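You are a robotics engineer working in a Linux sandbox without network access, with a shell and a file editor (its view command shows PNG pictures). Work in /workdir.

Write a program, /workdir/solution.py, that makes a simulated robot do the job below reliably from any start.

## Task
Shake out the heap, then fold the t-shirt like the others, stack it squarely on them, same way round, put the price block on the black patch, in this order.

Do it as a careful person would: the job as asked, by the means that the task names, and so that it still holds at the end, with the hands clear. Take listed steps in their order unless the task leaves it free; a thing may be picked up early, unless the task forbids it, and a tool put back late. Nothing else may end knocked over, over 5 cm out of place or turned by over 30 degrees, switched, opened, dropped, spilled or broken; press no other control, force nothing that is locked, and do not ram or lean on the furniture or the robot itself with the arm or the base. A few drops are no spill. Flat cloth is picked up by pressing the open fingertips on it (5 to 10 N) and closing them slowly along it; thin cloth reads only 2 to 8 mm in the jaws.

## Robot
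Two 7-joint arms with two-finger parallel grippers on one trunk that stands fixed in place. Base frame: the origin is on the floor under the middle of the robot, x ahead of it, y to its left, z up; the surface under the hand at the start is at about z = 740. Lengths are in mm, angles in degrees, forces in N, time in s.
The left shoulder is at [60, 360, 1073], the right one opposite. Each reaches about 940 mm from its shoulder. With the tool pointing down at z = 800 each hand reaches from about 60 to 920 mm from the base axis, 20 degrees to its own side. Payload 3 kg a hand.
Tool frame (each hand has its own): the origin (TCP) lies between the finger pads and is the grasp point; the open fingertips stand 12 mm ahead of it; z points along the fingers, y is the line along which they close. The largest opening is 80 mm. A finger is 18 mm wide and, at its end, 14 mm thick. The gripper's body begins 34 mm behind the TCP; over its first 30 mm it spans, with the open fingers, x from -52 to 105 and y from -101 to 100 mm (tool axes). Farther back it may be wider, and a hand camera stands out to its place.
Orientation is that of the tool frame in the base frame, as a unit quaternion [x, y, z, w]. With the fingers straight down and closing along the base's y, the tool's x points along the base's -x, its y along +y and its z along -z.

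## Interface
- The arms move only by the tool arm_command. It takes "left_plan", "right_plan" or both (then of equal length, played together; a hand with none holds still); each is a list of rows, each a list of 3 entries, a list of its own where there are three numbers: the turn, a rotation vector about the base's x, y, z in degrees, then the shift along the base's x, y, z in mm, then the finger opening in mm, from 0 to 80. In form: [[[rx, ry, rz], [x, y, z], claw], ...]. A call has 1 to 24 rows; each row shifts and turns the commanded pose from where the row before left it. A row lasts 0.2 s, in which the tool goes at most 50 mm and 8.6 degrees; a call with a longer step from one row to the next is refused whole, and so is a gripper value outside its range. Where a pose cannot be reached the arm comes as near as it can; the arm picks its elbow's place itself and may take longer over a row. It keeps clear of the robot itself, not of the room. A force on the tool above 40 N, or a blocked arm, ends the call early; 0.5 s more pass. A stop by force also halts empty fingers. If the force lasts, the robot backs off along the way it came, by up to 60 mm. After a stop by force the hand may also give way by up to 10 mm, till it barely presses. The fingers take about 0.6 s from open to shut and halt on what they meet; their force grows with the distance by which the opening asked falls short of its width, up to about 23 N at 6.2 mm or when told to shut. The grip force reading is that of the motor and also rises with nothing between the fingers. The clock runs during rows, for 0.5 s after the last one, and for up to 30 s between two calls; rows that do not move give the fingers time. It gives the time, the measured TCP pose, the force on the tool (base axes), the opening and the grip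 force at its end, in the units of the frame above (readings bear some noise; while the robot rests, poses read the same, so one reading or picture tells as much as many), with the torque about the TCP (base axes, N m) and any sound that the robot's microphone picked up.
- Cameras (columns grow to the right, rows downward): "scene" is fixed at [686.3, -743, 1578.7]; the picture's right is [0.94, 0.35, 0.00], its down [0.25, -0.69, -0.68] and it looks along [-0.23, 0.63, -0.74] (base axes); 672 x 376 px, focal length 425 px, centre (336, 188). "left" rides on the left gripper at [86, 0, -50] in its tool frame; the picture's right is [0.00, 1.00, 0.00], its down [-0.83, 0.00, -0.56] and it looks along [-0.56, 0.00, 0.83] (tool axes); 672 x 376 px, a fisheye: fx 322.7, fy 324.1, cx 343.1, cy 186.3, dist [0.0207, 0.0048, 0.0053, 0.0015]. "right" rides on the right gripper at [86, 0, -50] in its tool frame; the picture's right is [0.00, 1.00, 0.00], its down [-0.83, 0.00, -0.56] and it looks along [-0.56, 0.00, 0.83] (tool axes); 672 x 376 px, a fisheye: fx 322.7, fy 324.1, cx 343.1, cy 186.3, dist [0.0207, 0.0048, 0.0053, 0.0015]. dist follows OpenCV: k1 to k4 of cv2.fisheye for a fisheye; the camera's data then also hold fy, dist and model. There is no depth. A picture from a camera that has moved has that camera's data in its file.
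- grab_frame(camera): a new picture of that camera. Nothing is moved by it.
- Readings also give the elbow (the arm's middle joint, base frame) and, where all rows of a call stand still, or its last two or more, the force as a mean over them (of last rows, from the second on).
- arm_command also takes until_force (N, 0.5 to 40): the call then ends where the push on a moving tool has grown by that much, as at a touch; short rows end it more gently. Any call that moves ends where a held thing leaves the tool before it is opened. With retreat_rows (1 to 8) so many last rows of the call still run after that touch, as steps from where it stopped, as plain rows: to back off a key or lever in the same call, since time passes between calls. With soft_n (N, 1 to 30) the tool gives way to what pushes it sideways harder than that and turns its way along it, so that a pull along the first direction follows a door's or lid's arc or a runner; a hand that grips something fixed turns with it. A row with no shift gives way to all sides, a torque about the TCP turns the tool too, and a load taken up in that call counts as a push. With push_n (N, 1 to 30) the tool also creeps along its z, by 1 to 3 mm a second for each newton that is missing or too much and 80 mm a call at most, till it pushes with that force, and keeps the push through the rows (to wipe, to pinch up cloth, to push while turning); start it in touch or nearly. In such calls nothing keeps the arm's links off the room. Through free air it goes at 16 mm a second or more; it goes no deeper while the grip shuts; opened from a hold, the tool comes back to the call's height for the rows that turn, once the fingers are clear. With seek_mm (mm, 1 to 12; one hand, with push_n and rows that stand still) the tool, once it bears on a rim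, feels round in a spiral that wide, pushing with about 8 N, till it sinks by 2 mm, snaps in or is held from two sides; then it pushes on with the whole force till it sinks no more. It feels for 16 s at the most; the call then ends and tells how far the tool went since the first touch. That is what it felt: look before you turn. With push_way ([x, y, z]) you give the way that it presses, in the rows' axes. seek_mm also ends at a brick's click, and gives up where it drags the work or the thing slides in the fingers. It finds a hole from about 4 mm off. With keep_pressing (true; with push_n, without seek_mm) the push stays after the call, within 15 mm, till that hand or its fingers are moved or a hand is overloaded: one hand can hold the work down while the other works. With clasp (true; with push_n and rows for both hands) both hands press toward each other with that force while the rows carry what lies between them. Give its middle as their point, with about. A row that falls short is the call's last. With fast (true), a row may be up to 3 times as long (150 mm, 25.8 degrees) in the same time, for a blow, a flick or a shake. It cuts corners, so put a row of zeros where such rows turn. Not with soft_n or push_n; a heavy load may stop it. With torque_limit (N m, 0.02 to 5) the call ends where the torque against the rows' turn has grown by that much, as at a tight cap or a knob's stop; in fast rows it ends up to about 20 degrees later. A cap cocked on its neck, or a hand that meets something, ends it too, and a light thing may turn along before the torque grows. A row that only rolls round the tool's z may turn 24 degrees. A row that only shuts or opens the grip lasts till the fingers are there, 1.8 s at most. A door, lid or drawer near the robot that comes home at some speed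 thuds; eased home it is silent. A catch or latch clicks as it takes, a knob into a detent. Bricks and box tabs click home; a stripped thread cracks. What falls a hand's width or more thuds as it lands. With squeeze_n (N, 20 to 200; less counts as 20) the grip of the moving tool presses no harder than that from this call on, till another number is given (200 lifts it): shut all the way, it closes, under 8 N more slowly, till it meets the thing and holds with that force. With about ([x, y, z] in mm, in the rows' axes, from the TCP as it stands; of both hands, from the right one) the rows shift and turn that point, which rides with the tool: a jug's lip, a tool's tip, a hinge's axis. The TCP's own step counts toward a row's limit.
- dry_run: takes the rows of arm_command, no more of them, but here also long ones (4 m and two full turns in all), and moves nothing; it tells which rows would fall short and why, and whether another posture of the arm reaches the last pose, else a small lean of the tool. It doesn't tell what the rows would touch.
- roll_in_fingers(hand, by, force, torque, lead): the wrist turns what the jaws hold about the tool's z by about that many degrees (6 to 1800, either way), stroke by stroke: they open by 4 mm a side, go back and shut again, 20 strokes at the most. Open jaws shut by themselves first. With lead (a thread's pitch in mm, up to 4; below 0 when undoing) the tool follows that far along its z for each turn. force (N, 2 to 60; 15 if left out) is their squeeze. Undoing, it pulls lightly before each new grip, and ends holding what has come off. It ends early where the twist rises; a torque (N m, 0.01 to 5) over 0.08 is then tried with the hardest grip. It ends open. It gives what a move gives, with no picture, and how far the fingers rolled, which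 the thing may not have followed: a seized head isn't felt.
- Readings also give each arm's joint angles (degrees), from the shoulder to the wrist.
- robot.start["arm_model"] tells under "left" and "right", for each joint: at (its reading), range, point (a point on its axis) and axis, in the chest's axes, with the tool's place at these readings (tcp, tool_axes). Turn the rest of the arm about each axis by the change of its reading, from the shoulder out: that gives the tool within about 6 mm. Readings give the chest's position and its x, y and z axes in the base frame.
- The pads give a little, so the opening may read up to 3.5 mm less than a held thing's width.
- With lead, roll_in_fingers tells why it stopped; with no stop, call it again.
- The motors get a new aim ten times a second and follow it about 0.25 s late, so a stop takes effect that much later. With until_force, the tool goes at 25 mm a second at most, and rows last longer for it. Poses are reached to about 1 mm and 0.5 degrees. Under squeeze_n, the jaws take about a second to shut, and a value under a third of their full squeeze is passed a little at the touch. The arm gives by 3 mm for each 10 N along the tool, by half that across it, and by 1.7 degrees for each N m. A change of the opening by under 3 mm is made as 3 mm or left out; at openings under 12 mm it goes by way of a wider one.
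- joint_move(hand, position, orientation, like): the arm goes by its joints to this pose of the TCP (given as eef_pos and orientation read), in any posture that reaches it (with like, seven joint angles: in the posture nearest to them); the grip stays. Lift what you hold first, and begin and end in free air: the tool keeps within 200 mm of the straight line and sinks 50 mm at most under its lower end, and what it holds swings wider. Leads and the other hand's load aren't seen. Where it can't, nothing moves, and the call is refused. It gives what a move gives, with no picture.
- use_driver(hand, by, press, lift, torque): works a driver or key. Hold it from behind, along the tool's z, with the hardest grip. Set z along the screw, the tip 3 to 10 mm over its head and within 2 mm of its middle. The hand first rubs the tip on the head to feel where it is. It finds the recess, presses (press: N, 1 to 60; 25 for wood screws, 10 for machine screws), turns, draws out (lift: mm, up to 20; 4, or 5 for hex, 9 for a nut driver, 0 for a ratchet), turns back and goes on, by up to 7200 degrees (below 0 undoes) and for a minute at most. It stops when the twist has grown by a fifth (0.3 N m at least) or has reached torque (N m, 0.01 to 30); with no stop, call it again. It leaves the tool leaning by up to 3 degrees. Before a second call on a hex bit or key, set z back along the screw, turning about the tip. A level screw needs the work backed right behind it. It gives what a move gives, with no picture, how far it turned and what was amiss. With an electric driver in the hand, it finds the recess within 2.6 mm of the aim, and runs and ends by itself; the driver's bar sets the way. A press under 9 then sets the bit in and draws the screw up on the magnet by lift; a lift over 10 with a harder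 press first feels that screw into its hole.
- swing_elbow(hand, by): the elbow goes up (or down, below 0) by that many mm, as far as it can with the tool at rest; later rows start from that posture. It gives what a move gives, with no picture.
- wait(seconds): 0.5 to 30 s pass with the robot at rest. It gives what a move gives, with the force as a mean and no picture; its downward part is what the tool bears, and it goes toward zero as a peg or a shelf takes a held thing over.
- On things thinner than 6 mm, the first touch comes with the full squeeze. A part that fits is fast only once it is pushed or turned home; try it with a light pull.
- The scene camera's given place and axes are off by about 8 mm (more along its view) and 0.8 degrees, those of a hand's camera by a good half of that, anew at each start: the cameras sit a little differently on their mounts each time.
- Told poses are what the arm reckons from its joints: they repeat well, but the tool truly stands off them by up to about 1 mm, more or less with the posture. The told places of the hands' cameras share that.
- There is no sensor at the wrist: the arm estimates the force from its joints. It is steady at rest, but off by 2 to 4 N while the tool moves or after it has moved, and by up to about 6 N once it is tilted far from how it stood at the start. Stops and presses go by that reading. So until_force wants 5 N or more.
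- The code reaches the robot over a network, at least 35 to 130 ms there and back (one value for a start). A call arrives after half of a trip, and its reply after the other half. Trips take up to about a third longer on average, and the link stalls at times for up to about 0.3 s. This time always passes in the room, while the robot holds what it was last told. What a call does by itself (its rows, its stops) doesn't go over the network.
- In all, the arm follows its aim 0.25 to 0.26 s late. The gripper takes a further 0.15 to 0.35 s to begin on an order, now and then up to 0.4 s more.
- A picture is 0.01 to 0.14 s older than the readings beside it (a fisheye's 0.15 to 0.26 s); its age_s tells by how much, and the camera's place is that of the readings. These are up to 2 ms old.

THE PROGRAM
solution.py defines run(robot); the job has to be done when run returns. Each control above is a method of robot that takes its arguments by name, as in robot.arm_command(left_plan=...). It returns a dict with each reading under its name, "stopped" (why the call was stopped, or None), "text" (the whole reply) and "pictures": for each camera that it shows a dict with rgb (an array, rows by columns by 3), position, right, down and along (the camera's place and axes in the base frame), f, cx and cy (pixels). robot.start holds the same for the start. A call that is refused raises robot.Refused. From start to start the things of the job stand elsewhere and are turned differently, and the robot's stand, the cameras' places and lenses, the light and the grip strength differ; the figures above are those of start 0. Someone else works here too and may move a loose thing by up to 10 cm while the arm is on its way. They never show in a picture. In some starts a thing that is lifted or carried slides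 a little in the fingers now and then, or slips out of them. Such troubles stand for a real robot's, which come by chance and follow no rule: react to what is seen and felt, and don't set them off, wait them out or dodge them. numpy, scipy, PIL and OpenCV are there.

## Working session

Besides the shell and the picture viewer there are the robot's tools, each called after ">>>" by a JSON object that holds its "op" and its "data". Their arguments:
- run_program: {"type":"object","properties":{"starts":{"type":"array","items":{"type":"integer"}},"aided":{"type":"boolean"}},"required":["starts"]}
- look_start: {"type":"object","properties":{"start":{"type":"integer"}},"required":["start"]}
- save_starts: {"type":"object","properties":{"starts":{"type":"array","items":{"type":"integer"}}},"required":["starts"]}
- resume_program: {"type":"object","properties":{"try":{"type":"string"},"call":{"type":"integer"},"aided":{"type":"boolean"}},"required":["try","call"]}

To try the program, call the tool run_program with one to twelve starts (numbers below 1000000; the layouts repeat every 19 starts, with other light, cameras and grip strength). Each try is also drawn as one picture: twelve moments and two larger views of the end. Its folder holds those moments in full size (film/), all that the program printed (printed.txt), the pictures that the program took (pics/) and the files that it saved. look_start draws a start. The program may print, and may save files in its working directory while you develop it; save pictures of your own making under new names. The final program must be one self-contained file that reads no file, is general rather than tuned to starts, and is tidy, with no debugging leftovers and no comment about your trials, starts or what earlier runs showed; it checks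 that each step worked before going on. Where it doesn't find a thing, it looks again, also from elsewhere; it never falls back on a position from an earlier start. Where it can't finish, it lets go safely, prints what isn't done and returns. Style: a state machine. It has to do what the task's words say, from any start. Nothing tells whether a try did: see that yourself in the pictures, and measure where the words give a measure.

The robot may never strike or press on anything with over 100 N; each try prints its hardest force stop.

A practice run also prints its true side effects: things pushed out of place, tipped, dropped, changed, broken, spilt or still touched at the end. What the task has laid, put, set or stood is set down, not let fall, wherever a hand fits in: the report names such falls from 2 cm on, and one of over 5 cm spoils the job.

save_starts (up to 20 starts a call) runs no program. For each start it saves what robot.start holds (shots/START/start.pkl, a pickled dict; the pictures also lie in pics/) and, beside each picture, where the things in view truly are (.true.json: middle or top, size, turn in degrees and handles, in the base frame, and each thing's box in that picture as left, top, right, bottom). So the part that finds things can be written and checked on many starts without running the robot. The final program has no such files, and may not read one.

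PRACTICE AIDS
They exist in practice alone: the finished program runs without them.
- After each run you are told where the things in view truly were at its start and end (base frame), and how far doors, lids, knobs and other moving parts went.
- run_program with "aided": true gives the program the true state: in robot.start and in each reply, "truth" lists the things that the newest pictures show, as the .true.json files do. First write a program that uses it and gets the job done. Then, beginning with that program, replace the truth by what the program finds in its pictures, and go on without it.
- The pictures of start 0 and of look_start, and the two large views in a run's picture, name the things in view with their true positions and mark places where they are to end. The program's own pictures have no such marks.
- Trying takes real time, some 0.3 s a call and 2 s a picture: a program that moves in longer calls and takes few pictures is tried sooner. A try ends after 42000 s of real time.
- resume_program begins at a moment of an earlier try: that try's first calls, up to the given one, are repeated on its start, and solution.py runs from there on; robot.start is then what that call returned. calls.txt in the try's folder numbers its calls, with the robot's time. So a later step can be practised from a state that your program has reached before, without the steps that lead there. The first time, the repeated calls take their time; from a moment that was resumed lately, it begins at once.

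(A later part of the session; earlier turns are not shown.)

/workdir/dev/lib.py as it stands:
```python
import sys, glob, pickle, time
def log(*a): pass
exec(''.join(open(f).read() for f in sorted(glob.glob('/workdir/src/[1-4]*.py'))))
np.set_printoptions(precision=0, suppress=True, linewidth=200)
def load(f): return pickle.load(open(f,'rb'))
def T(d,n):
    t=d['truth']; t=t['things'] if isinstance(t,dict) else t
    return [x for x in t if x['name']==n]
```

```bash
cd /workdir && sed -n 280,378p src/50_job.py
```

```text
        arms.grip([RIGHT], 66).grip([RIGHT], 66).grip([RIGHT], 66).go(push_n=15)
        if arms.position(RIGHT)[2] < start.position[2] - 8:
            raise Trouble('the fingers do not bear on the board')
        arms.to({RIGHT: lifted(end, arms.position(RIGHT)[2] - start.position[2])}, 22).go(push_n=force)
        arms.to({RIGHT: lifted(end, 35)}).shift([RIGHT], at(-15 * goal.ahead, 90)).go()

    # -------- states: finding things and spreading the shirt

    def survey(self):
        arms, pictures = self.arms, []
        shift = 30 * (self.visits[self.survey] - 1) % 120
        for x, lean in ((440 + shift, UPRIGHT), (400 + shift, vec(-25, 0))):
            arms.to({hand: Pose(vec(x, 250 * SIDE[hand], 1200 - shift), 0, lean, 80) for hand in HANDS}).go()
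            pictures += [arms.picture(hand) for hand in HANDS]
        middle = vec(600, -150)
        boards, blocks = ([found for found in (find(picture, middle, 640) for picture in pictures[::-1]) if found]
                          for find in (find_board, find_block))
        self.board = boards[0] if boards else Frame(middle, 0)
        home = self.see_board()
        block = blocks[0] if blocks else self.search(find_block, home.point(0, 150), 300, 'price block')
        heaps = []
        for picture in pictures:
            with suppress(Trouble):
                heaps.append(self.cloth_in(picture, picture.position[:2] + (250, 0), TABLE_Z + 30))
        if not heaps:
            raise Trouble('the heap is not to be seen')
        heap = max(heaps, key=lambda cloth: (cloth.whole, -norm(cloth.centre - cloth.view.picture.position[:2]))).centre
        on_table = [*home.corners(BOARD), home.point(ROOM_BEHIND), block.origin, *(heap + 60 * way(np.arange(0, 360, 90)))]
        self.layout = Layout(find_table(pictures, np.array(on_table)), home, block)
        self.work = self.layout.work_frame()
        self.shirt = Frame(heap, self.work.angle)
        return self.check_spread

    def check_spread(self):
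        """Go on once the shirt lies open, face down, with its hem away from the robot; else choose where to take it."""
        work, cloth = self.work, self.see_cloth(480 if self.cloth else 380)
        self.shirt, overlap = cloth.fit_shirt()
        self.done = 0
        hem, cuffs = cloth.hem(), cloth.cuffs()
        if not hem and overlap > .92:
            hem = self.shirt.moved(_HALF_SHIRT[1, 0]), 2 * _HALF_SHIRT[1, 1]
        log('SPREAD', self.shirt.origin, round(self.shirt.angle), round(overlap, 3), hem and (hem[0].origin, round(hem[0].angle), round(hem[1])), 'cuffs', cuffs, 'print', cloth.print_area, 'margin', round(self.layout.folding_margin(self.shirt)))
        if hem and not self.calibrated and self.visits[self.calibrate] < 3:
            return self.calibrate
        if hem and abs(wrap(hem[0].angle - work.angle, 180)) < 60:
            frame, width = hem
            if frame.ahead @ work.ahead > 0:
                if cloth.print_area > 700:
                    return self.turn_face_down(frame)
                if overlap > .88 and self.layout.folding_margin(self.shirt) > -25:
                    self.done, self.tucks = 1, 0
                    self.foldings += 1
                    return self.next_fold()
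            if self.take_both([frame.point(0, side * width / 2) for side in (1, -1)], BY_THE_HEM):
                return self.shake_out
        elif cuffs and self.take_both(cuffs, BY_THE_CUFFS):
            return self.shake_out
        return self.take_one()

    def calibrate(self):
        """Look at the flat shirt from several sides, to find out how the hand cameras sit on their mounts."""
        pictures = {hand: [self.look(self.cloth.centre, height, hand, turn * SIDE[hand]) for height, turn in ((400, -60), (340, 55))]
                    for hand in HANDS}
        self.arms.mount_errors, self.calibrated = mount_errors(self.cloth, pictures), True
        return self.check_spread

    def take_both(self, corners, hanging):
        """Share two corners out between the hands, if both are in reach."""
        self.grabs, self.hanging = dict(zip(HANDS, sorted(corners, key=lambda corner: -corner @ self.work.left))), hanging
        return (all(330 < span(hand, corner) < 850 for hand, corner in self.grabs.items())
                and unit(self.grabs[LEFT] - self.grabs[RIGHT]) @ self.work.left > .45 and self.fresh_grabs())

    def take_one(self):
        """Choose a corner that sticks out, best that of a cuff."""
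        cloth = self.cloth
        cuffs = cloth.cuff_corners()

        def merit(corner):
            point, bluntness = corner
            is_cuff = any(norm(point - cuff) < 5 for cuff in cuffs)
            reach = span(nearer_hand(point), point)
            return (norm(point - cloth.centre) - 200 * bluntness + 50 * is_cuff - 3 * max(0, reach - 800, 330 - reach)
                    - 3 * max(0, 15 - self.layout.on_table(point)))
        for point, _ in sorted(cloth.corners(.5), key=merit, reverse=True):
            self.grabs = {LEFT if 330 < span(LEFT, point) < 830 else RIGHT: point}
            if self.fresh_grabs():
                return self.draw_out
        raise Trouble('the shirt shows no corner to take')

    def fresh_grabs(self):
        """Whether the chosen corners have not been missed too often."""
        return all(sum(norm(corner - missed) < 15 for missed in self.misses) < 2 for corner in self.grabs.values())

    def turn_face_down(self, hem):
        """The shirt lies face up: have one hand draw it out by the cuff on the other hand's side."""
        cuffs = {hand: self.cloth.tip(-SIDE[hand] * hem.left - .4 * hem.ahead) for hand in HANDS}
        hand = min(HANDS, key=lambda hand: span(hand, cuffs[hand]))
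        self.grabs = {hand: cuffs[hand]}
        return self.draw_out if self.fresh_grabs() else self.take_one()
```

```bash
cd /workdir && cat src/10_head.py src/20_vision.py
```

```text
"""Shake out a t-shirt, fold it, stack it on the pile and put the price block on its patch.

The shirt is spread face down with its hem away from the robot, its sides are folded in and its
hem is brought up to the collar. Both hands then lift it by the fold and lay it, front up, on the
pile. Only one arm reaches the pile where it stands, so its board is slid between the arms for
that step and slid home again. Lengths are in mm, angles in degrees, all in the base frame.
"""
import math
from collections import Counter, namedtuple
from contextlib import suppress

import cv2
import numpy as np
from scipy import ndimage as ndi
from scipy.optimize import least_squares
from scipy.spatial.transform import Rotation

HANDS = LEFT, RIGHT = 'left', 'right'
OTHER = {LEFT: RIGHT, RIGHT: LEFT}
SIDE = {LEFT: 1, RIGHT: -1}
SHOULDER = {LEFT: np.array([60., 360., 1073.]), RIGHT: np.array([60., -360., 1073.])}
CAMERA_IN_TOOL = (86, 0, -50)
CAMERA_PITCH = 34

TABLE_Z = 740
BOARD_Z = 754
BLOCK_HEIGHT = 30
PILE_Z = 793
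SHELF_Z, SHELF_DEPTH = 1300, 360    # a wrist stays below this, or this far from the wall

# Rectangles are (back, front, half width) in the frame of their thing.
PATCH = (-35, 35, 50)
BOARD = (-45, 285, 110)             # in the frame of the patch
PILE_ON_BOARD = 165
BOARD_MIDDLE = 120
PRESS_ON_BOARD = -15
ROOM_BEHIND = 610                   # the table goes on at least this far from the patch
TRAIL = .09                         # its turn for each mm that it is dragged sideways by the patch
BLOCK = (-25, 25, 15)
FOLDED = (-100, 100, 90)
OPEN_FINGERS = (-12, 12, 58)
GRIPPER = (-105, 52, 101)

# The spread shirt, from its middle: (toward the hem, to the side).
COLLAR_POINT = (-195, 50)
_HALF_SHIRT = np.array([(195, 0), (195, 142), (-37, 142), (-29, 178), (-95, 210), (-153, 128),
                        COLLAR_POINT, (-182, 28), (-179, 0)], float)
SHIRT = np.vstack([_HALF_SHIRT, _HALF_SHIRT[::-1] * (1, -1)])


class Trouble(Exception):
    """A step could not be carried out."""


# ---------------------------------------------------------------- geometry

def vec(*values):
    return np.array(values, float)


def at(point, z):
    return vec(point[0], point[1], z)


def norm(v):
    return np.linalg.norm(v, axis=-1)


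def unit(v):
    return v / (norm(v) + 1e-9)


def way(angle):
    return np.stack([np.cos(np.radians(angle)), np.sin(np.radians(angle))], -1)


def heading(v):
    return math.degrees(math.atan2(v[1], v[0]))


def wrap(angle, period=360):
    return (angle + period / 2) % period - period / 2


class Frame:
    """A place and a heading on the table, or an array of them; coordinates are (ahead, left)."""

    def __init__(self, origin, angle):
        self.origin, self.angle = np.array(origin, float), angle
        self.ahead, self.left = way(angle), way(angle + 90)

    def __getitem__(self, index):
        return Frame(self.origin[index], self.angle[index])

    def point(self, ahead, left=0):
        return self.origin + np.multiply(ahead, self.ahead) + np.multiply(left, self.left)

    def points(self, local):
        return self.point(local[..., :1], local[..., 1:])

    def local(self, points):
        d = points - self.origin
        return np.stack([(d * self.ahead).sum(-1), (d * self.left).sum(-1)], -1)

    def moved(self, ahead=0, left=0, turn=0):
        return Frame(self.point(ahead, left), self.angle + turn)

    def corners(self, rect):
        return [self.point(a, side * rect[2]) for a in rect[:2] for side in (1, -1)]

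    def distance(self, rect, points):
        """How far points lie outside a rectangle of this frame; below 0 inside it."""
        p = self.local(points)
        a = np.abs(p[..., 0] - (rect[0] + rect[1]) / 2) - (rect[1] - rect[0]) / 2
        b = np.abs(p[..., 1]) - rect[2]
        return np.hypot(a.clip(0), b.clip(0)) + np.maximum(a, b).clip(None, 0)


def bounding_frame(points, near_angle):
    """The smallest rectangle round points: its frame, its length and its width."""
    centre, _, angle = cv2.minAreaRect(points.astype('f4'))
    frame = Frame(centre, near_angle + wrap(angle - near_angle, 90))
    return (frame, *np.ptp(frame.local(points), axis=0))


def span(hand, point):
    """Level distance from a hand's shoulder."""
    return norm(point[..., :2] - SHOULDER[hand][:2])


def bearing(hand, point):
    return heading(point[:2] - SHOULDER[hand][:2])


def nearer_hand(point):
    return min(HANDS, key=lambda hand: span(hand, point))


def jaw_yaw(direction, near):
    """The yaw nearest to near at which the jaws close along a direction."""
    return near + wrap(heading(direction) - 90 - near, 180)


# ---------------------------------------------------------------- vision

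class Picture:
    """A hand camera's picture as lightness, greenness and yellowness against the table top."""

    def __init__(self, data, mount_error=np.zeros(6)):
        self.data = data
        self.remount(mount_error)
        red, green, blue = cv2.split(np.log(cv2.GaussianBlur(data['rgb'].astype('f4'), (0, 0), .8) + 4))
        tones = np.dstack([green, green - red, green - blue])
        middle = tones[60:260, 120:550].reshape(-1, 3)
        self.tones = (tones - np.median(middle[middle[:, 1] < .12], axis=0)).astype('f4')
        self.clear = np.zeros(green.shape, 'f4')
        self.clear[3:270, 25:-25] = self.clear[270:-3, 250:440] = 1     # free of the open fingers

    def remount(self, error):
        """Allow for a camera that sits off its told place by a shift and a turn, in its own axes."""
        axes = np.array([self.data[axis] for axis in ('right', 'down', 'along')], float)
        self.position = self.data['position'] + error[:3] @ axes
        self.axes = Rotation.from_rotvec(error[3:], degrees=True).as_matrix().T @ axes
        return self

    def project(self, points):
        data = self.data
        x, y, z = ((points - self.position) @ axis for axis in self.axes)
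        radius = np.hypot(x, y) + 1e-9
        angle = np.arctan2(radius, z)
        scale = angle * np.polyval([*data['dist'][::-1], 1], angle ** 2) / radius
        column = np.where(angle < 1.1, data['cx'] + data['f'] * scale * x, -9)
        return column.astype('f4'), (data['cy'] + data['fy'] * scale * y).astype('f4')


class TopView:
    """What a picture shows of the level plane at height z, as a map."""

    def __init__(self, picture, centre, z, half=360, step=2):
        self.picture, self.centre, self.step = picture, np.array(centre[:2], float), step
        self.size = int(2 * half / step)
        offsets = (self.size / 2 - np.arange(self.size)) * step
        self.xy = self.centre + np.dstack(np.meshgrid(offsets, offsets, indexing='ij'))
        columns, rows = picture.project(np.dstack([self.xy, np.full(self.xy.shape[:2], z)]))
        self.seen = cv2.remap(picture.clear, columns, rows, cv2.INTER_LINEAR) > .99
        self.light, self.green, self.yellow = cv2.split(cv2.remap(picture.tones, columns, rows, cv2.INTER_LINEAR))

    def pixels(self, points):
        return (self.size / 2 - (points - self.centre) / self.step)[..., ::-1]

    def draw(self, outline):
        image = np.zeros((self.size, self.size), 'u1')
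        cv2.fillPoly(image, [np.round(self.pixels(outline) * 16).astype('i4')], 1, shift=4)
        return image > 0

    def sample(self, mask, points):
        index = np.round(self.pixels(points)).astype(int).clip(0, self.size - 1)
        return mask[index[..., 1], index[..., 0]]

    def share(self, mask, frame, ahead, left):
        """The share of a rectangle, given by two ranges in a frame, that the mask covers."""
        return self.sample(mask, frame.points(np.dstack(np.meshgrid(np.arange(*ahead, 4.), np.arange(*left, 4.))))).mean()

    def blobs(self, mask, least_area):
        labels, count = ndi.label(mask)
        areas = np.bincount(labels.ravel()) * self.step ** 2
        return [labels == i for i in range(1, count + 1) if areas[i] >= least_area]


class Cloth:
    """The outline of the largest green shirt in a part of a top view, and its white print."""

    def __init__(self, view, within=True):
        self.view = view
        green = ndi.binary_opening((view.green > .25) & view.seen & within, np.ones((2, 2)))
        if green.sum() * view.step ** 2 < 4000:
            raise Trouble('no shirt in view')
        labels, _ = ndi.label(ndi.binary_dilation(green, iterations=8 // view.step))
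        green &= labels == np.argmax(np.bincount(labels[green]))
        near = ndi.distance_transform_edt(~green) * view.step < 50
        hull = ndi.binary_fill_holes(ndi.distance_transform_edt(near) * view.step > 49)
        ring = near & ~ndi.binary_dilation(hull, iterations=12 // view.step) & view.seen
        pale = (view.yellow < min(0, np.median(view.yellow[ring])) - .04) | (view.light > np.median(view.light[ring]) + .25)
        pale &= view.light > np.median(view.light[green]) + .5
        self.print = ndi.binary_opening(hull & ~green & pale, iterations=2)
        self.mask = ndi.binary_fill_holes(ndi.binary_closing(green | self.print, iterations=2))
        self.points = view.xy[self.mask]
        self.centre = self.points.mean(0)
        self.area, self.print_area = (mask.sum() * view.step ** 2 for mask in (self.mask, self.print))
        self.whole = view.seen[ndi.binary_dilation(self.mask, iterations=3)].all()

    def share(self, frame, ahead, left):
        return self.view.share(self.mask, frame, ahead, left)

    def still_shows(self, picture, point):
        """Whether a newer picture shows the same outline round a point."""
        view = TopView(picture, point, TABLE_Z + 8, 40)
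        now, before = view.green[view.seen] > .25, self.view.sample(self.mask, view.xy[view.seen])
        return (now & before).sum() >= .35 * (now | before).sum()

    def prints_alike(self, earlier):
        """Whether the print lies just where it lay in an earlier picture."""
        before = earlier.view.sample(earlier.print, self.view.xy)
        return (self.print & before).sum() > .7 * (self.print | before).sum()

    def sides(self, frame, ahead):
        """How far the cloth goes to the left and to the right at some way ahead in a frame."""
        along, left = frame.local(self.points).T
        off = np.abs(along - ahead)
        row = left[off < off.min() + 8]
        return row.max(), row.min()

    def inward(self, point):
        return unit(self.points[norm(self.points - point) < 40].mean(0) - point)

    def tip(self, direction):
        return self.points[np.argmax(self.points @ direction)]

    def corners(self, widest=.4):
        """Corners of the outline, each with the share of a disc round it that is cloth."""
        radius = 30 // self.view.step
        disc = (np.hypot(*np.mgrid[-radius:radius + 1, -radius:radius + 1]) <= radius).astype('f4')
        filled = cv2.filter2D(self.mask.astype('f4'), -1, disc / disc.sum())
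        filled[~self.mask | ndi.binary_erosion(self.mask)] = 1
        found = []
        while filled.min() < widest:
            point = self.view.xy[np.unravel_index(np.argmin(filled), filled.shape)]
            found.append((point, float(filled.min())))
            filled[norm(self.view.xy - point) < 35] = 1
        return found

    def edges(self, shortest, longest, widest=.4):
        """Pairs of corners, each as a frame in its middle that heads out of the cloth, and its width."""
        corners = [point for point, _ in self.corners(widest)]
        return [(Frame((p + q) / 2, heading(q - p) - 90), norm(q - p))
                for p in corners for q in corners if shortest < norm(q - p) < longest]

    def cuff_corners(self):
        return [frame.point(0, side * width / 2) for frame, width in self.edges(58, 95) for side in (1, -1)
                if self.share(frame, (-30, -8), (8 - width / 2, width / 2 - 8)) > .95
                and self.share(frame, (10, 25), (-width / 2, width / 2)) < .05]

    def cuffs(self, ahead):
        """A free cuff's corner, or else the corner farthest ahead, and the one a sleeve span from it."""
        corners = np.array([point for point, _ in self.corners()] or [self.centre])
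        free = sorted(self.cuff_corners(), key=lambda corner: -corner @ ahead) + [corners[np.argmax(corners @ ahead)]]
        pairs = [(cuff, corners[np.argmax(norm(corners - cuff))]) for cuff in free]
        return next((pair for pair in pairs if 340 < math.dist(*pair) < 460), None)

    def hem(self):
        """The hem's frame and width, if it lies free with both its corners."""
        def fit(edge):
            frame, half = edge[0], edge[1] / 2
            outside = (((12, 40), (-half, half)), ((-120, 0), (half + 14, half + 40)), ((-120, 0), (-half - 40, -half - 14)))
            return self.share(frame, (-150, -10), (10 - half, half - 10)) * np.prod([1 - self.share(frame, *o) for o in outside])
        best = max(self.edges(250, 315) + self.edges(250, 315, .46), key=fit, default=None)
        return best if best and fit(best) > .75 else None

    def fit_shirt(self):
        """The frame in which the outline of a spread shirt fits best, and how well (0 to 1)."""
        def overlap(pose):
            drawn = self.view.draw(Frame(pose[:2], pose[2]).points(SHIRT))
            return (drawn & self.mask).sum() / (drawn | self.mask).sum()
        pose = max((vec(*self.centre, angle) for angle in range(-180, 180, 10)), key=overlap)
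        steps = np.vstack([np.zeros(3), np.diag([1, 1, .4]), -np.diag([1, 1, .4])])
        for size in (8, 4, 2, 1):
            while True:
                better = max(pose + size * steps, key=overlap)
                if np.array_equal(better, pose):
                    break
                pose = better
        return Frame(pose[:2], pose[2]), overlap(pose)

    def fit_collar(self, frame):
        """The frame of a shirt, shifted to where the two points of its collar lie now."""
        offsets = []
        for side in (1, -1):
            around = frame.local(self.points) - np.multiply(COLLAR_POINT, (1, side))
            around = around[norm(around) < norm(around).min() + 32]
            offsets.append(around[np.argsort(around @ (1, -.25 * side))[:4]].mean(0))
        return frame.moved(*np.mean(offsets, 0))

    def fit_strip(self, frame):
        """The frame of a shirt with its sleeves folded in, from a rough one, and its width at the chest."""
        for _ in range(2):
            collar = frame.local(self.points)[:, 0].min()
            stations = np.arange(-140, 0, 15.)
            frame = frame.moved(collar - SHIRT[:, 0].min())
            left, right = np.array([self.sides(frame, ahead) for ahead in stations]).T
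            slope, offset = np.polyfit(stations, (left + right) / 2, 1)
            frame = frame.moved(0, offset, math.degrees(math.atan(slope)))
        return frame, np.median(left - right)


def mount_errors(cloth, pictures):
    """The errors of the hand cameras' mounts with which all pictures of flat cloth agree on its outline."""
    contour = max(cv2.findContours(cloth.mask.astype('u1'), cv2.RETR_EXTERNAL, cv2.CHAIN_APPROX_NONE)[0], key=len)[::4, 0]
    outline = cloth.view.xy[contour[:, 1], contour[:, 0]]
    along = np.roll(outline, 2, 0) - np.roll(outline, -2, 0)
    probes = outline[:, None] + (along[:, ::-1] * (1, -1) / (norm(along)[:, None] + 1e-9))[:, None] * np.arange(-28, 29)[:, None]
    probes = np.dstack([probes, np.full(probes.shape[:2], TABLE_Z + 4)])

    def depths(errors):
        """For each picture and each probe across the outline, how much of the probe lies on cloth."""
        found = []
        for hand, error in zip(HANDS, errors.reshape(2, 6)):
            for picture in pictures[hand]:
                where = picture.remount(error).project(probes)[::-1]
                green, clear = (ndi.map_coordinates(image, where, order=1) for image in (picture.tones[..., 1], picture.clear))
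                green = (5 * green - .75).clip(0, 1)
                crosses = (np.abs(green[:, 2] - green[:, -3]) > .9) & (clear.min(1) > .99)
                found.append(np.ma.array(green.sum(1), mask=~crosses))
        return np.ma.array(found)
    unusable = depths(np.zeros(12)).mask

    def misfit(errors):
        depth = np.ma.array(depths(errors).data, mask=unusable)
        depth -= depth.mean(0)
        return np.r_[(depth - depth.mean(1, keepdims=True)).compressed(), errors * np.tile([.4, .4, .4, 3, 3, 3], 2)]
    fit = least_squares(lambda errors: misfit(errors - 10), np.full(12, 10.), loss='soft_l1', diff_step=.01, ftol=1e-4)
    log('MOUNT', (fit.x - 10).round(2).tolist(), (~unusable).sum(1), np.percentile(np.abs(fit.fun), [50, 80]).round(2).tolist(), fit.nfev)
    if np.percentile(np.abs(fit.fun), 80) > 2.5 or (~unusable).sum(1).min() < 20:
        raise Trouble('the pictures of the shirt do not agree')
    return dict(zip(HANDS, fit.x.reshape(2, 6) - 10))


def find_board(picture, near, half=360):
    """The frame of the black patch, heading toward the pile, or None."""
    view = TopView(picture, near, BOARD_Z, half)
    dark = ndi.binary_opening(view.seen & (view.light < -.45) & (np.abs(view.green) < .22) & (view.yellow < 0), iterations=2)
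    for blob in view.blobs(dark, 3600):
        frame, length, width = bounding_frame(view.xy[blob], 0)
        if length > width:
            frame, length, width = frame.moved(turn=90), width, length
        area = cv2.contourArea(cv2.convexHull(view.xy[blob].astype('f4')))
        if abs(length - 70) > 14 or abs(width - 100) > 14 or area < .87 * length * width:
            continue
        for frame in (frame, frame.moved(turn=180)):
            if view.share(view.green > .25, frame, (100, 230), (-80, 80)) > .3:
                return Frame(frame.origin, wrap(frame.angle))
    return None


def writing_on(view, blob):
    """The points of the red price on a white blob; none if there is too little or too much red."""
    red = view.xy[ndi.binary_erosion(blob) & (view.green < np.percentile(view.green[blob], 75) - .11)]
    return red if 60 < len(red) * view.step ** 2 < 800 else red[:0]


def find_block(picture, near, half=360):
    """The frame of the price block, a small white thing with red writing on bare wood, or None."""
    view = TopView(picture, near, TABLE_Z + BLOCK_HEIGHT, half, step=1.5)
    wood = cv2.resize(ndi.median_filter(view.yellow[::8, ::8], 11), view.yellow.shape)
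    white = ndi.binary_opening(view.seen & (view.yellow < wood - .045), iterations=3)
    for blob in view.blobs(ndi.binary_fill_holes(white), 1100):
        if blob.sum() * view.step ** 2 > 3600:
            continue
        ring = ndi.binary_dilation(blob, iterations=7) & ~ndi.binary_dilation(blob, iterations=2)
        writing = writing_on(view, blob)
        if (not view.seen[ring].all() or np.percentile(np.abs(view.green[ring] - np.median(view.green[ring])), 65) > .04
                or np.percentile(view.light[blob], 80) < np.median(view.light[ring]) + .08 or not len(writing)):
            continue
        frame, length, width = bounding_frame(view.xy[blob], heading(np.linalg.eigh(np.cov(writing.T))[1][:, 1]))
        if 42 < length < 75 and 24 < width < 62:
            top_only = length < 54 and width < 34
            return frame if top_only else Frame(writing.mean(0), frame.angle)
    return None


def find_block_on_board(picture, board):
    """The frame of the price block where it stands on the free end of the board, or None."""
    view = TopView(picture, board.origin, BOARD_Z + BLOCK_HEIGHT, 150, step=1.5)
    bright = view.seen & (board.distance((-42, 50, 100), view.xy) < 0) & (view.light > -.35) & (view.green < .1)
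    if not bright.any():
        return None
    white = bright & (view.yellow < np.percentile(view.yellow[bright], 70) - .15)
    for blob in view.blobs(ndi.binary_opening(ndi.binary_fill_holes(ndi.binary_closing(white, iterations=2)), iterations=5), 1000):
        frame, length, width = bounding_frame(view.xy[blob], heading(np.linalg.eigh(np.cov(view.xy[blob].T))[1][:, 1]))
        if 42 < length < 70 and 24 < width < 50 and len(writing_on(view, blob)):
            return frame
    return None


def price_shows(picture, point, z):
    """Whether the red price shows at a place."""
    view = TopView(picture, point, z, 21, step=1.5)
    return len(writing_on(view, np.abs(view.xy - point).max(-1) < 20)) > 0


def find_table(pictures, inside):
    """The edges of the table top round some points on it, as (outward normal, offset).

    Where no edge shows, the top is taken to end just beyond these points."""
    centre = inside.mean(0)
    views = [TopView(picture, centre, TABLE_Z, 800, 4) for picture in pictures]
    seen = [(ndi.binary_erosion(view.seen, iterations=3) & (view.xy[..., 0] > 195)).astype('f4') for view in views]
    slopes = []
    for view in views:
        tones = cv2.GaussianBlur(np.dstack([view.light, 2 * (view.yellow - view.green)]), (0, 0), 1)
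        slopes.append(np.dstack([np.gradient(tones, axis=0), np.gradient(tones, axis=1)]))
    offsets = np.arange(-760, 760, 4.)
    grid = np.dstack(np.meshgrid(offsets, np.arange(-420, 420, 12.), indexing='ij'))

    def sides(angle):
        """The clearest edge on each of four sides. An edge shows in every picture that sees its place."""
        found = []
        for frame in (Frame(centre, angle), Frame(centre, angle + 90)):
            where, normal = cv2.split(views[0].pixels(frame.points(grid)).astype('f4')), frame.ahead
            steps = []
            for slope, valid in zip(slopes, seen):
                slope = cv2.remap(slope, *where, cv2.INTER_LINEAR)
                step = norm(cv2.blur(slope[..., :2] * normal[0] + slope[..., 2:] * normal[1], (5, 1)))
                steps.append(np.where(cv2.remap(valid, *where, cv2.INTER_NEAREST) > 0, ndi.maximum_filter1d(step, 7, axis=0), np.inf))
            strength = ndi.gaussian_filter1d((np.nan_to_num(np.min(steps, 0), posinf=0) - .015).clip(0, .05).mean(1), 1.5)
            for side in (1, -1):
                known = (side * frame.local(inside)[:, 0]).max()
                beyond = np.where(side * offsets > known, strength, 0)
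                offset = side * offsets[np.argmax(beyond)] if beyond.max() > .027 else known + 30
                found.append((beyond.max(), side * normal, offset + side * centre @ normal))
        return found

    def clearness(angle):
        return sum(sorted(side[0] for side in sides(angle))[-2:])
    angle = max(np.arange(0, 90, 3.), key=clearness)
    angle = max(angle + np.arange(-2, 3), key=clearness)
    log([round(1000 * x[0]) for x in sides(angle)])
    return [(normal, offset) for _, normal, offset in sides(angle)]
```

```bash
cd /workdir && cat src/30_plan.py src/40_arms.py dev/hook.py
```

```text
# ---------------------------------------------------------------- planning

def grid_of_frames(xs, ys, angles):
    x, y, angle = (values.ravel() for values in np.meshgrid(xs, ys, angles))
    return Frame(np.c_[x, y], angle.astype(float))


def least(margins):
    return np.min(np.broadcast_arrays(*margins), axis=0)


def gap(a, rect_a, b, rect_b):
    """The clearance between two rectangles."""
    return least([a.distance(rect_a, p) for p in (b.origin, *b.corners(rect_b))]
                 + [b.distance(rect_b, p) for p in a.corners(rect_a)])


def between(start, end):
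    """Poses of the board on the straight way from one to another."""
    share = np.linspace(0, 1, 9)
    first, last = start.point(BOARD_MIDDLE), end.point(BOARD_MIDDLE)
    return Frame(first + share[:, None] * (last - first), start.angle + share * wrap(end.angle - start.angle)).moved(-BOARD_MIDDLE)


def pushable(board):
    """Whether the right hand reaches the middle of both long sides of the board."""
    return all(span(RIGHT, board.point(BOARD_MIDDLE + 50, side * 120)) < 740 for side in (1, -1))


class Layout:
    """Where things stand, and where there is room and reach for each step. Margins are in mm."""

    def __init__(self, edges, home, block):
        self.edges, self.home, self.block = edges, home, block
        self.wall = max(edges, key=lambda edge: edge[0] @ home.ahead)

    def from_wall(self, point):
        return self.wall[1] - point[:2] @ self.wall[0]

    def headroom(self, wrist):
        return max(SHELF_Z - wrist[2], self.from_wall(wrist) - SHELF_DEPTH)

    def in_the_open(self, frame, half_width):
        """The frame, drawn back so far that hands on either side of it can rise past the shelf."""
        room = min(self.from_wall(frame.point(0, side * half_width)) for side in (1, -1)) - SHELF_DEPTH - 15
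        return Frame(frame.origin + min(room, 0) * self.wall[0], frame.angle)

    def on_table(self, points):
        return least([offset - points @ normal for normal, offset in self.edges] + [points[..., 0] - 250])

    def folding_margin(self, shirts):
        outline = [shirts.point(*p) for p in SHIRT if abs(p[1]) > 40]
        margins = [self.on_table(p) - 10 for p in outline]
        margins += [norm(p - self.block.origin) - 90 for p in outline + [shirts.point(80, -142)]]
        margins += [self.home.distance(BOARD, p) - 50 for p in outline]
        for hand in HANDS:
            side = SIDE[hand]
            margins += [830 - span(hand, shirts.point(190, 135 * side)), 805 - span(hand, shirts.point(185, 75 * side)),
                        span(hand, shirts.point(-150, 82 * side)) - 380]
        return least(margins)

    def sliding_margin(self, boards, packet=None):
        press = boards.point(PRESS_ON_BOARD)
        margins = [self.on_table(press) - 20, self.on_table(boards.point(PILE_ON_BOARD)) - 130,
                   span(RIGHT, press) - 250, 820 - span(RIGHT, press), gap(boards, BOARD, self.block, BLOCK) - 15]
        return least(margins + [gap(boards, BOARD, packet, FOLDED) - 15] if packet else margins)

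    def stacking_margin(self, boards, packet):
        piles = boards.moved(PILE_ON_BOARD)
        margins = [self.sliding_margin(boards, packet)]
        for hand in HANDS:
            margins += [905 - span(hand, piles.point(110, 78 * SIDE[hand])), span(hand, piles.point(-85, 78 * SIDE[hand])) - 440]
        return least(margins)

    def stands(self, start):
        """Places in reach of both hands to which the board can be slid, with the cost of each."""
        xs, ys = np.arange(350, 760, 10), np.arange(-500, 200, 10)
        if pushable(start):
            boards = grid_of_frames(xs, ys, start.angle + np.arange(0, 25, 6))
            boards = boards[boards.angle - start.angle <= np.maximum(.1 * start.local(boards.origin)[:, 1], 1)]
        else:
            boards = grid_of_frames(xs, ys, start.angle)
            boards = Frame(boards.origin, start.angle - TRAIL * start.local(boards.origin)[:, 1])
        margin = self.stacking_margin(boards, None)
        boards = boards[margin >= min(0, margin.max() - 20)]
        return boards, .03 * norm(boards.origin - start.origin) + .15 * np.abs(boards.angle - start.angle)

    def work_frame(self):
        """Where to spread the shirt: the frame heads from its middle toward its hem."""
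        shirts = grid_of_frames(np.arange(450, 760, 10), np.arange(-300, 400, 10), np.arange(-30, 31, 5))
        score = np.minimum(self.folding_margin(shirts), 30) - .2 * np.abs(shirts.angle)
        boards, cost = self.stands(self.home)

        def total(i):
            return score[i] + (np.minimum(self.stacking_margin(boards, shirts[i].moved(-95, -15)), 20) - cost).max() / 2
        return shirts[max(np.argsort(-score)[:400], key=total)]

    def route(self, start, goal, packet):
        """The board's next stop on its way to a goal, bowed ahead to pass the other things, and the way's merit."""
        if abs(self.home.left @ (goal.origin - start.origin)) < 45:
            return goal, 15
        routes = []
        for out in (0, 40, 70, 100, 140):
            for back in (0, 40, 70, 100, 140):
                first, last = (Frame(frame.origin + bow * self.home.ahead, frame.angle) for frame, bow in ((start, out), (goal, back)))
                poses, travel = between(first, last), last.point(BOARD_MIDDLE) - first.point(BOARD_MIDDLE)
                slant = wrap(heading(travel) - (start.angle + goal.angle) / 2 - 90, 180)
                merit = min(self.sliding_margin(poses, packet).min(), 15) - .03 * (out + back) - 6 * bool(out)
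                merit -= .6 * max(abs(slant) - 8, 0) * pushable(start)
                routes.append((first if out else poses[4 if norm(travel) > 250 and not pushable(start) else -1], merit))
        return max(routes, key=lambda route: route[1])

    def toward_stand(self, start, packet):
        """The board's next stop on its way to the best place for stacking this folded shirt."""
        boards, cost = self.stands(start)
        score = np.minimum(self.stacking_margin(boards, packet), 30) - cost
        routes = {i: self.route(start, boards[i], packet) for i in np.argsort(-score)[:20]}
        return routes[max(routes, key=lambda i: score[i] + routes[i][1])][0]


# ---------------------------------------------------------------- moving the arms

# The fingers point down and close across yaw; their tips lean by the level vector lean (degrees).
# What is left out stays as it is.
Pose = namedtuple('Pose', 'position yaw lean opening', defaults=(None,) * 4)
UPRIGHT = vec(0, 0)


def rotation_of(yaw, lean):
    return (Rotation.from_rotvec([lean[1], -lean[0], 0], degrees=True)
            * Rotation.from_euler('z', yaw, degrees=True) * Rotation.from_quat([0, 1, 0, 0]))


def wrist_of(position, lean):
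    return position - 207 * rotation_of(0, lean).apply([0, 0, 1])


def stretch(hand, position, lean):
    """The distance from shoulder to wrist that a pose of the tool asks for."""
    axis = rotation_of(0, lean).apply([0, 0, 1])
    wrist = wrist_of(position, lean) - SHOULDER[hand]
    along = wrist @ axis
    return math.hypot(along, norm(wrist - along * axis) - 88)


def reaching(hand, position, lean):
    """The lean, turned outward or inward no more than the arm's reach asks for."""
    change = way(bearing(hand, position)) * (1 if span(hand, position) > 500 else -1)
    leans = (lean + degrees * change for degrees in range(50))
    return next((each for each in leans if 240 < stretch(hand, position, each) < 705), lean)


def lifted(pose, by):
    return pose._replace(position=pose.position + (0, 0, by))


def upright_on(frame, ahead, left, z):
    """A pose of the right hand with level fingertips across a frame, leaning only to keep its wrist bent and in reach."""
    point = frame.point(ahead, left)
    tilts = np.arange(np.clip((span(RIGHT, point) - 560) / 14, -15, 0), 25)
    tilt = next((t for t in tilts if stretch(RIGHT, at(point, z), t * frame.ahead) < 700), 25)
    return Pose(at(point, z + abs(tilt) / 9), frame.angle, tilt * frame.ahead, 80)


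def looking(hand, target, height, layout, turn=0):
    """A pose from which the hand's camera looks down on a place, as steeply as it can."""
    yaw = bearing(hand, target) + turn
    for slant in range(4, 60, 2):
        lean = way(yaw) * (slant + 3 - CAMERA_PITCH)
        camera = at(target - way(yaw) * height * math.tan(math.radians(slant)), TABLE_Z + height)
        position = camera - rotation_of(yaw, lean).apply(CAMERA_IN_TOOL)
        if stretch(hand, position, lean) < 690 and (layout is None or layout.headroom(wrist_of(position, lean)) > 0):
            break
    return Pose(position, yaw, lean, 80)


class Arms:
    """Gathers straight moves of one hand or both into rows, and runs them."""

    def __init__(self, robot):
        self.robot = robot
        self.aim = {hand: Pose(yaw=0, opening=80) for hand in HANDS}
        self.mount_errors = {hand: np.zeros(6) for hand in HANDS}
        self.take(robot.start)

    def take(self, reading):
        """Carry on from where the hands are."""
        self.reading, self.steps = reading, []
        for hand in HANDS:
            rotation = Rotation.from_quat(reading[hand + '_orientation'])
            axis = rotation.apply([0, 0, 1])
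            lean = unit(axis[:2]) * math.degrees(math.atan2(norm(axis[:2]), -axis[2]))
            turn = (rotation_of(self.aim[hand].yaw, lean).inv() * rotation).as_rotvec(degrees=True)[2]
            self.aim[hand] = Pose(vec(*reading[hand + '_eef_pos']), self.aim[hand].yaw - turn, lean, self.aim[hand].opening)
        self.reached = dict(self.aim)

    def forget(self):
        """Drop the moves gathered so far."""
        self.aim, self.steps = dict(self.reached), []

    def position(self, hand):
        return self.aim[hand].position

    def width(self, hand):
        return self.reading[hand + '_width']

    def to(self, goals, pace=45):
        """Add a move to goals (hand: Pose), at no more than pace mm a row, and slowly down to the table."""
        starts, ends, count = dict(self.aim), {}, 1
        for hand, goal in goals.items():
            end = Pose(*(old if new is None else new for old, new in zip(starts[hand], goal)))
            end = ends[hand] = end._replace(lean=reaching(hand, end.position, end.lean))
            turn = math.hypot(end.yaw - starts[hand].yaw, norm(end.lean - starts[hand].lean))
            travel = end.position - starts[hand].position
            sinking = -travel[2] / 12 if end.position[2] < PILE_Z + 12 else 0
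            count = max(count, math.ceil(max(norm(travel) / pace, turn / 7.5, sinking)))
        for share in np.arange(1, count + 1) / count:
            step = {}
            for hand, end in ends.items():
                before = self.aim[hand]
                now = self.aim[hand] = Pose(*(a + share * (b - a) for a, b in zip(starts[hand][:3], end)), end.opening)
                turn = rotation_of(now.yaw, now.lean) * rotation_of(before.yaw, before.lean).inv()
                step[hand] = [turn.as_rotvec(degrees=True).tolist(), (now.position - before.position).tolist(), float(now.opening)]
            self.steps.append((step, dict(self.aim)))
        return self

    def shift(self, hands, offset, pace=45):
        return self.to({hand: Pose(self.position(hand) + offset) for hand in hands}, pace)

    def rise(self, hands, z):
        low = {hand: Pose(at(self.position(hand), z)) for hand in hands if self.position(hand)[2] < z}
        return self.to(low) if low else self

    def grip(self, hands, opening):
        return self.to({hand: Pose(opening=opening) for hand in hands})

    def go(self, **options):
        """Run the gathered moves, and check that the hands got there."""
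        steps, goal = self.steps, dict(self.aim)
        for first in range(0, len(steps), 24):
            part = steps[first:first + 24]
            plans = {hand + '_plan': [step.get(hand, [[0, 0, 0], [0, 0, 0], float(aim[hand].opening)]) for step, aim in part]
                     for hand in HANDS if any(hand in step for step, _ in part)}
            verdict = self.robot.dry_run(**plans)['text']
            in_step = len(plans) == 2 and 'the other arm' in verdict      # a dry run takes the other arm to stand still
            if 'fall short' in verdict and not in_step:
                self.forget()
                raise Trouble('a move is out of reach')
            reading = self.robot.arm_command(**plans, **options)
            self.aim = dict(part[-1][1])
            self.take(reading)
            if self.reading['stopped']:
                if 'until_force' in options:
                    return
                raise Trouble(self.reading['stopped'])
        if any(norm(self.position(hand) - goal[hand].position) > 25 for hand in HANDS):
            raise Trouble('a hand did not get to its place')

    def straighten(self):
        """Bring back up an elbow that has drifted aside, toward the room or the other arm."""
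        for hand in HANDS:
            joints, aim = self.reading[hand + '_joint angles'], self.aim[hand]
            if abs(joints[2]) > 22:
                facing = bearing(hand, wrist_of(aim.position, aim.lean))
                with suppress(self.robot.Refused):
                    self.take(self.robot.joint_move(hand=hand, position=self.reading[hand + '_eef_pos'],
                                                    orientation=self.reading[hand + '_orientation'],
                                                    like=[facing, 15, 0, joints[3], 0, joints[5], facing - aim.yaw]))

    def picture(self, hand):
        return Picture(self.robot.grab_frame(camera=hand)['pictures'][hand], self.mount_errors[hand])


# ======== dev hook
import pickle, time, traceback, inspect
np.set_printoptions(precision=0, suppress=True, linewidth=200)
_FILE = inspect.currentframe().f_code.co_filename; _LOG = open('log.txt', 'w'); _T0 = time.time()
def log(*a): print(*a, file=_LOG, flush=True)
def _truth(r, name='green t-shirt'):
    t = r.get('truth') or []; t = t['things'] if isinstance(t, dict) else t
    return [x for x in t if x['name'] == name]
class Spy:
    def __init__(s, robot): s.r = robot; s.start = robot.start; s.Refused = robot.Refused; s.k = 0; s.n = 0
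    def where(s): return '/'.join(f.function for f in inspect.stack(0)[2:11][::-1] if f.filename == _FILE and f.function not in ('g', 'go', 'run', 'call', 'main', 'picture', '<module>', '<listcomp>', '<lambda>', 'attempt', '_checked_go'))
    def __getattr__(s, name):
        def call(**kw):
            s.k += 1
            try: r = getattr(s.r, name)(**kw)
            except s.Refused as e: log(f'#{s.k} >> REFUSED', name, s.where(), str(e)[:300]); raise
            if name == 'dry_run':
                if 'every row' not in r['text']: log(f'#{s.k} DRY', s.where(), r['text'][:400])
            elif name == 'grab_frame':
                s.n += 1; c = kw['camera']; tag = f'{s.n:02d}_' + s.where().split('/')[0]
                pickle.dump({'pic': r['pictures'][c], 'truth': r.get('truth'), 'mount': Spy.job.arms.mount_errors.get(c, np.zeros(6))}, open(f'v_{tag}.pkl', 'wb'))
                t = _truth(r); log(f'#{s.k} pic {tag} {c}', *([t[0]['top_z'], t[0]['lies_open'], np.array(t[0]['own_corners'] + [t[0]['neck']]).astype(int).tolist()] if t else []))
            else:
                log(f"#{s.k} [{time.time()-_T0:.0f}s {r['time_s']:.0f}] {s.where()}", *[f"|{h[0]} {np.round(r[h+'_eef_pos']).astype(int).tolist()} Fz{r[h+'_contact_force'][2]} w{r[h+'_width']} q{np.round(r[h+'_joint angles']).astype(int).tolist()} Ey{r[h+'_elbow'][1]:.0f}".replace(', ', ',') for h in HANDS if h + '_plan' in kw or name != 'arm_command'])
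                for line in r['text'].split('\n'):
                    if line.strip() and not line.startswith(('left_', 'right_', 'chest', 'time_s', 'left joints', 'right joints', 'truth', 'stops so far')): log('      >>', line[:300])
            return r
        return call
def run(robot):
    try: main(Spy(robot))
    except Exception as e: log(traceback.format_exc()); print('CRASH', repr(e)[:150])
```

```bash
cd /workdir && cat dev/ev.py dev/st.py dev/sk.py; python3 dev/ev.py 047; python3 dev/ev.py 048; ls runs | tail -30
```

```text
#!/usr/bin/env python3
"""ev.py RUN : truth of packet and stack in the pile's frame"""
exec(open('/workdir/dev/lib.py').read())
import re
for d in sorted(glob.glob(f'/workdir/runs/{sys.argv[1]}*')):
    L=open(d+'/log.txt').read(); v=re.findall(r'VARIANT (.*)',L)
    for f in sorted(glob.glob(d+'/v_*check_stack.pkl')):
        D=load(f); t=T(D,'green t-shirt'); p=[x for x in T(D,'folded green t-shirt') if x['centre'][2]>772]
        if not p: p=[x for g in sorted(glob.glob(d+'/v_*_stack.pkl')) for x in T(load(g),'folded green t-shirt') if x['centre'][2]>772 and g<f][-1:]
        p=p[0]; t=t[0]; P=Frame(p['centre'][:2],p['yaw']+90); loc=lambda k: P.local(np.array(t[k],float)[...,:2]).astype(int).tolist()
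        m=re.findall(r'PILE \[ *(-?\d+)\. +(-?\d+)\.\] (\S+)',L)
        print(d[-7:],f.split('/')[-1][2:4],*v,'seen pile',m and (P.local(vec(*m[-1][:2])).astype(int).tolist(),round(float(m[-1][2])-P.angle)),'corners',loc('corners'),'hem',loc('own_corners')[:2],'neck',loc('neck'),'top',int(t['top_z']),'mid',loc('centre'))
#!/usr/bin/env python3
"""st.py out RUN [starts] : the last check_stack picture of each start in the pile's frame, beside the hanging packet"""
exec(open('/workdir/dev/lib.py').read())
ims=[]
for d in sorted(glob.glob(f'/workdir/runs/{sys.argv[2]}*'),key=lambda d:int(d.split('start')[1])):
    if sys.argv[3:] and d.split('start')[1] not in sys.argv[3:]: continue
    for f in sorted(glob.glob(d+'/v_*check_stack.pkl')):
        D=load(f); J=[j for j in sorted(glob.glob(d+'/job_*check_stack.pkl'))]; k=sorted(glob.glob(d+'/v_*check_stack.pkl')).index(f)
        F=Frame(*load(J[min(k,len(J)-1)])['pile']); P=Picture(D['pic'],D.get('mount',np.zeros(6))); g=(np.arange(320)[::-1]-160)*.9
        xy=F.points(np.dstack(np.meshgrid(g,g,indexing='ij'))); u,v=P.project(np.dstack([xy,np.full(xy.shape[:2],802)]))
        im=cv2.remap(np.ascontiguousarray(D['pic']['rgb'][...,::-1]),u,v,cv2.INTER_CUBIC); im=np.clip(im*(200/np.percentile(im,85))*1.25,0,255).astype('u1')
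        for t in (-90,90): im[49:270:4,int(159-t/.9)]=(0,0,255)
        for t in (-99.5,99.5): im[int(159-t/.9),59:260:4]=(0,0,255)
        cv2.putText(im,d.split('start')[1],(2,12),0,.5,(255,0,0)); ims.append(im)
n=min(4,len(ims))
while len(ims)%n: ims.append(np.zeros_like(ims[0]))
cv2.imwrite(sys.argv[1],np.vstack([np.hstack(ims[i:i+n]) for i in range(0,len(ims),n)]))
#!/usr/bin/env python3
"""sk.py RUN... : squareness of the packet, and skew on the pile"""
exec(open('/workdir/dev/lib.py').read())
import re, json
for run in sys.argv[1:]:
  for d in sorted(glob.glob(f'/workdir/runs/{run}*'),key=lambda d:int(d.split('start')[1])):
    L=open(d+'/log.txt').read(); i=L.rfind('== stack')
    if i<0 or '== check_stack' not in L[i:]: continue
    m=re.findall(r'(?:STRAIGHT|STRIP) \[ *(-?\d+)\. +(-?\d+)\.\] (\S+)',L[:i])[-1]; S=Frame(vec(*m[:2]),float(m[2]))
    tags=re.findall(r'pic (\S+_stack) right',L[i:]); D=load(f'{d}/v_{tags[1]}.pkl'); P=Picture(D['pic'],D['mount'])
    view=TopView(P,S.point(-95),756); c=Cloth(view,norm(view.xy-S.point(-95))<150)
    K,l,w=bounding_frame(c.points,S.angle); a,b=S.local(c.points).T
    xs=np.arange(-70,71,10)+S.local(K.origin)[1]; e=np.array([a[abs(b-x)<5].max() for x in xs]); fold=-math.degrees(math.atan(np.polyfit(xs,e,1)[0]))
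    st=np.arange(-150,-20,10); mid=np.array([np.mean(c.sides(S,x)) for x in st]); axis=math.degrees(math.atan(np.polyfit(st,mid,1)[0]))
    t=T(D,'green t-shirt')[0]; neck=S.local(np.array(t['neck'][:2]))
    h=re.findall(r'stack/pinch_far_edge/pinch \|l \[(-?\d+),(-?\d+),\d+\].*\|r \[(-?\d+),(-?\d+),\d+\]',L[i:])[-1]; h=vec(*h).reshape(2,2); H=Frame(h.mean(0),heading(h[0]-h[1])-90)
    pred=-H.local(np.array(t['neck'][:2]))
    m=re.search(r'PILE \[ *(-?\d+)\. +(-?\d+)\.\] (\S+)',L[i:]); Pi=Frame(vec(m[1],m[2]),float(m[3]))
    E=load(sorted(glob.glob(d+'/v_*check_stack.pkl'))[-1]); end=Pi.local(np.array(T(E,'green t-shirt')[0]['neck'][:2]))
    print(d[-12:].strip('/'),f'strip {S.angle:.0f}: rect {K.angle-S.angle:.1f} fold {fold:.1f} axis {axis:.1f} hands {H.angle-S.angle:.1f} | neck from hands {pred} in rect {-K.local(np.array(t["neck"][:2]))} -> on pile {end}  len {l:.0f} half {norm(h[0]-h[1])/2:.0f}')
tart100 40 18 seen pile ([0, 0], 0) corners [[-93, -86], [77, -95], [75, 97], [-93, 80]] hem [[80, 50], [70, -50]] neck [89, -4] top 827 mid [-8, 0]
tart101 38 34 seen pile ([-1, 0], 0) corners [[-97, -87], [78, -91], [82, 89], [-97, 90]] hem [[64, 54], [66, -55]] neck [90, 4] top 822 mid [-13, 3]
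tart103 40 18 seen pile ([-2, -3], 0) corners [[-111, -89], [68, -102], [73, 96], [-95, 88]] hem [[71, 57], [44, -50]] neck [82, -10] top 827 mid [-16, -6]
tart105 42 18 seen pile ([-1, -3], 2) corners [[-93, -93], [98, -87], [80, 91], [-102, 75]] hem [[53, 48], [40, -58]] neck [99, 7] top 824 mid [-11, -6]
tart106 37 34 seen pile ([2, 0], 0) corners [[-89, 86], [-93, -92], [91, -84], [88, 90]] hem [[78, 50], [73, -76]] neck [100, 6] top 823 mid [-5, 0]
tart107 38 34 seen pile ([0, -1], -1) corners [[-95, -86], [90, -87], [89, 82], [-91, 77]] hem [[79, 53], [63, -58]] neck [99, -12] top 826 mid [-6, -6]
tart108 38 18 seen pile ([0, 1], 0) corners [[-95, 84], [-95, -81], [87, -77], [75, 91]] hem [[69, 28], [70, -57]] neck [86, 9] top 825 mid [-10, 3]
tart109 38 18 seen pile ([0, 0], -1) corners [[-99, 85], [-98, -82], [80, -88], [78, 89]] hem [[59, 26], [59, -46]] neck [87, -2] top 823 mid [-13, 1]
tart110 43 34 seen pile ([-1, -2], -1) corners [[-89, -86], [89, -92], [101, 65], [-79, 90]] hem [[89, 42], [74, -58]] neck [98, -8] top 825 mid [-1, -3]
tart111 40 34 seen pile ([-1, 0], -1) corners [[-92, 88], [-95, -88], [86, -90], [85, 88]] hem [[63, 62], [56, -63]] neck [95, -6] top 824 mid [-12, -1]
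start96 41 18 seen pile ([-1, -1], 1) corners [[-92, -80], [89, -73], [59, 107], [-97, 84]] hem [[76, 48], [63, -21]] neck [88, 18] top 823 mid [-10, 3]
start98 61 34 seen pile ([-1, 0], 1) corners [[-93, -95], [81, -70], [52, 113], [-110, 89]] hem [[67, 72], [62, -42]] neck [77, 22] top 824 mid [-18, 4]
tart112 40 0 seen pile ([0, 0], 0) corners [[-96, -83], [86, -80], [81, 104], [-92, 85]] hem [[74, 47], [49, -28]] neck [94, 11] top 822 mid [-8, 1]
tart113 42 0 seen pile ([-4, 4], 0) corners [[-96, -81], [93, -76], [73, 91], [-102, 74]] hem [[57, 51], [59, -56]] neck [88, 7] top 826 mid [-14, -3]
tart114 39 0 seen pile ([0, 0], -1) corners [[-99, 91], [-102, -84], [78, -88], [81, 80]] hem [[57, 42], [45, -73]] neck [84, -5] top 824 mid [-18, 1]
tart115 99 0 seen pile ([-1, 0], 2) corners [[-95, -83], [85, -71], [77, 86], [-101, 77]] hem [[55, 42], [52, -76]] neck [85, 20] top 828 mid [-17, 0]
tart116 40 0 seen pile ([-2, 0], 0) corners [[-92, 83], [-92, -90], [88, -81], [73, 87]] hem [[79, 41], [70, -49]] neck [89, 4] top 822 mid [-11, -1]
tart117 41 0 seen pile ([-1, 0], 0) corners [[-93, -98], [86, -94], [78, 96], [-98, 76]] hem [[70, 61], [66, -69]] neck [92, 0] top 826 mid [-8, -2]
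tart118 42 0 seen pile ([-1, -3], 0) corners [[-98, -88], [86, -94], [91, 87], [-94, 87]] hem [[63, 66], [54, -70]] neck [98, -9] top 821 mid [-9, -2]
tart119 41 0 seen pile ([-4, 0], 0) corners [[-102, -93], [77, -88], [78, 98], [-104, 83]] hem [[66, 50], [52, -83]] neck [90, 14] top 823 mid [-14, 3]
tart120 39 0 seen pile ([0, 0], -1) corners [[-100, -86], [71, -107], [75, 89], [-86, 87]] hem [[80, 44], [71, -64]] neck [88, -23] top 824 mid [-10, -2]
tart121 41 0 seen pile ([1, 0], 0) corners [[-92, 86], [-94, -88], [91, -77], [81, 90]] hem [[66, 35], [48, -38]] neck [91, 7] top 827 mid [-10, 2]
tart122 43 0 seen pile ([-2, -1], 1) corners [[-96, -82], [81, -101], [83, 85], [-99, 79]] hem [[65, 40], [33, -32]] neck [91, -10] top 829 mid [-13, -5]
tart123 44 0 seen pile ([0, -1], 1) corners [[-94, -97], [90, -90], [79, 91], [-98, 80]] hem [[58, 71], [59, -84]] neck [94, -2] top 823 mid [-12, -8]
045_start95
045_start96
045_start97
045_start98
045_start99
046_start0
047_start100
047_start101
047_start103
047_start105
047_start106
047_start107
047_start108
047_start109
047_start110
047_start111
047_start96
047_start98
048_start112
048_start113
048_start114
048_start115
048_start116
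048_start117
048_start118
048_start119
048_start120
048_start121
048_start122
048_start123
```

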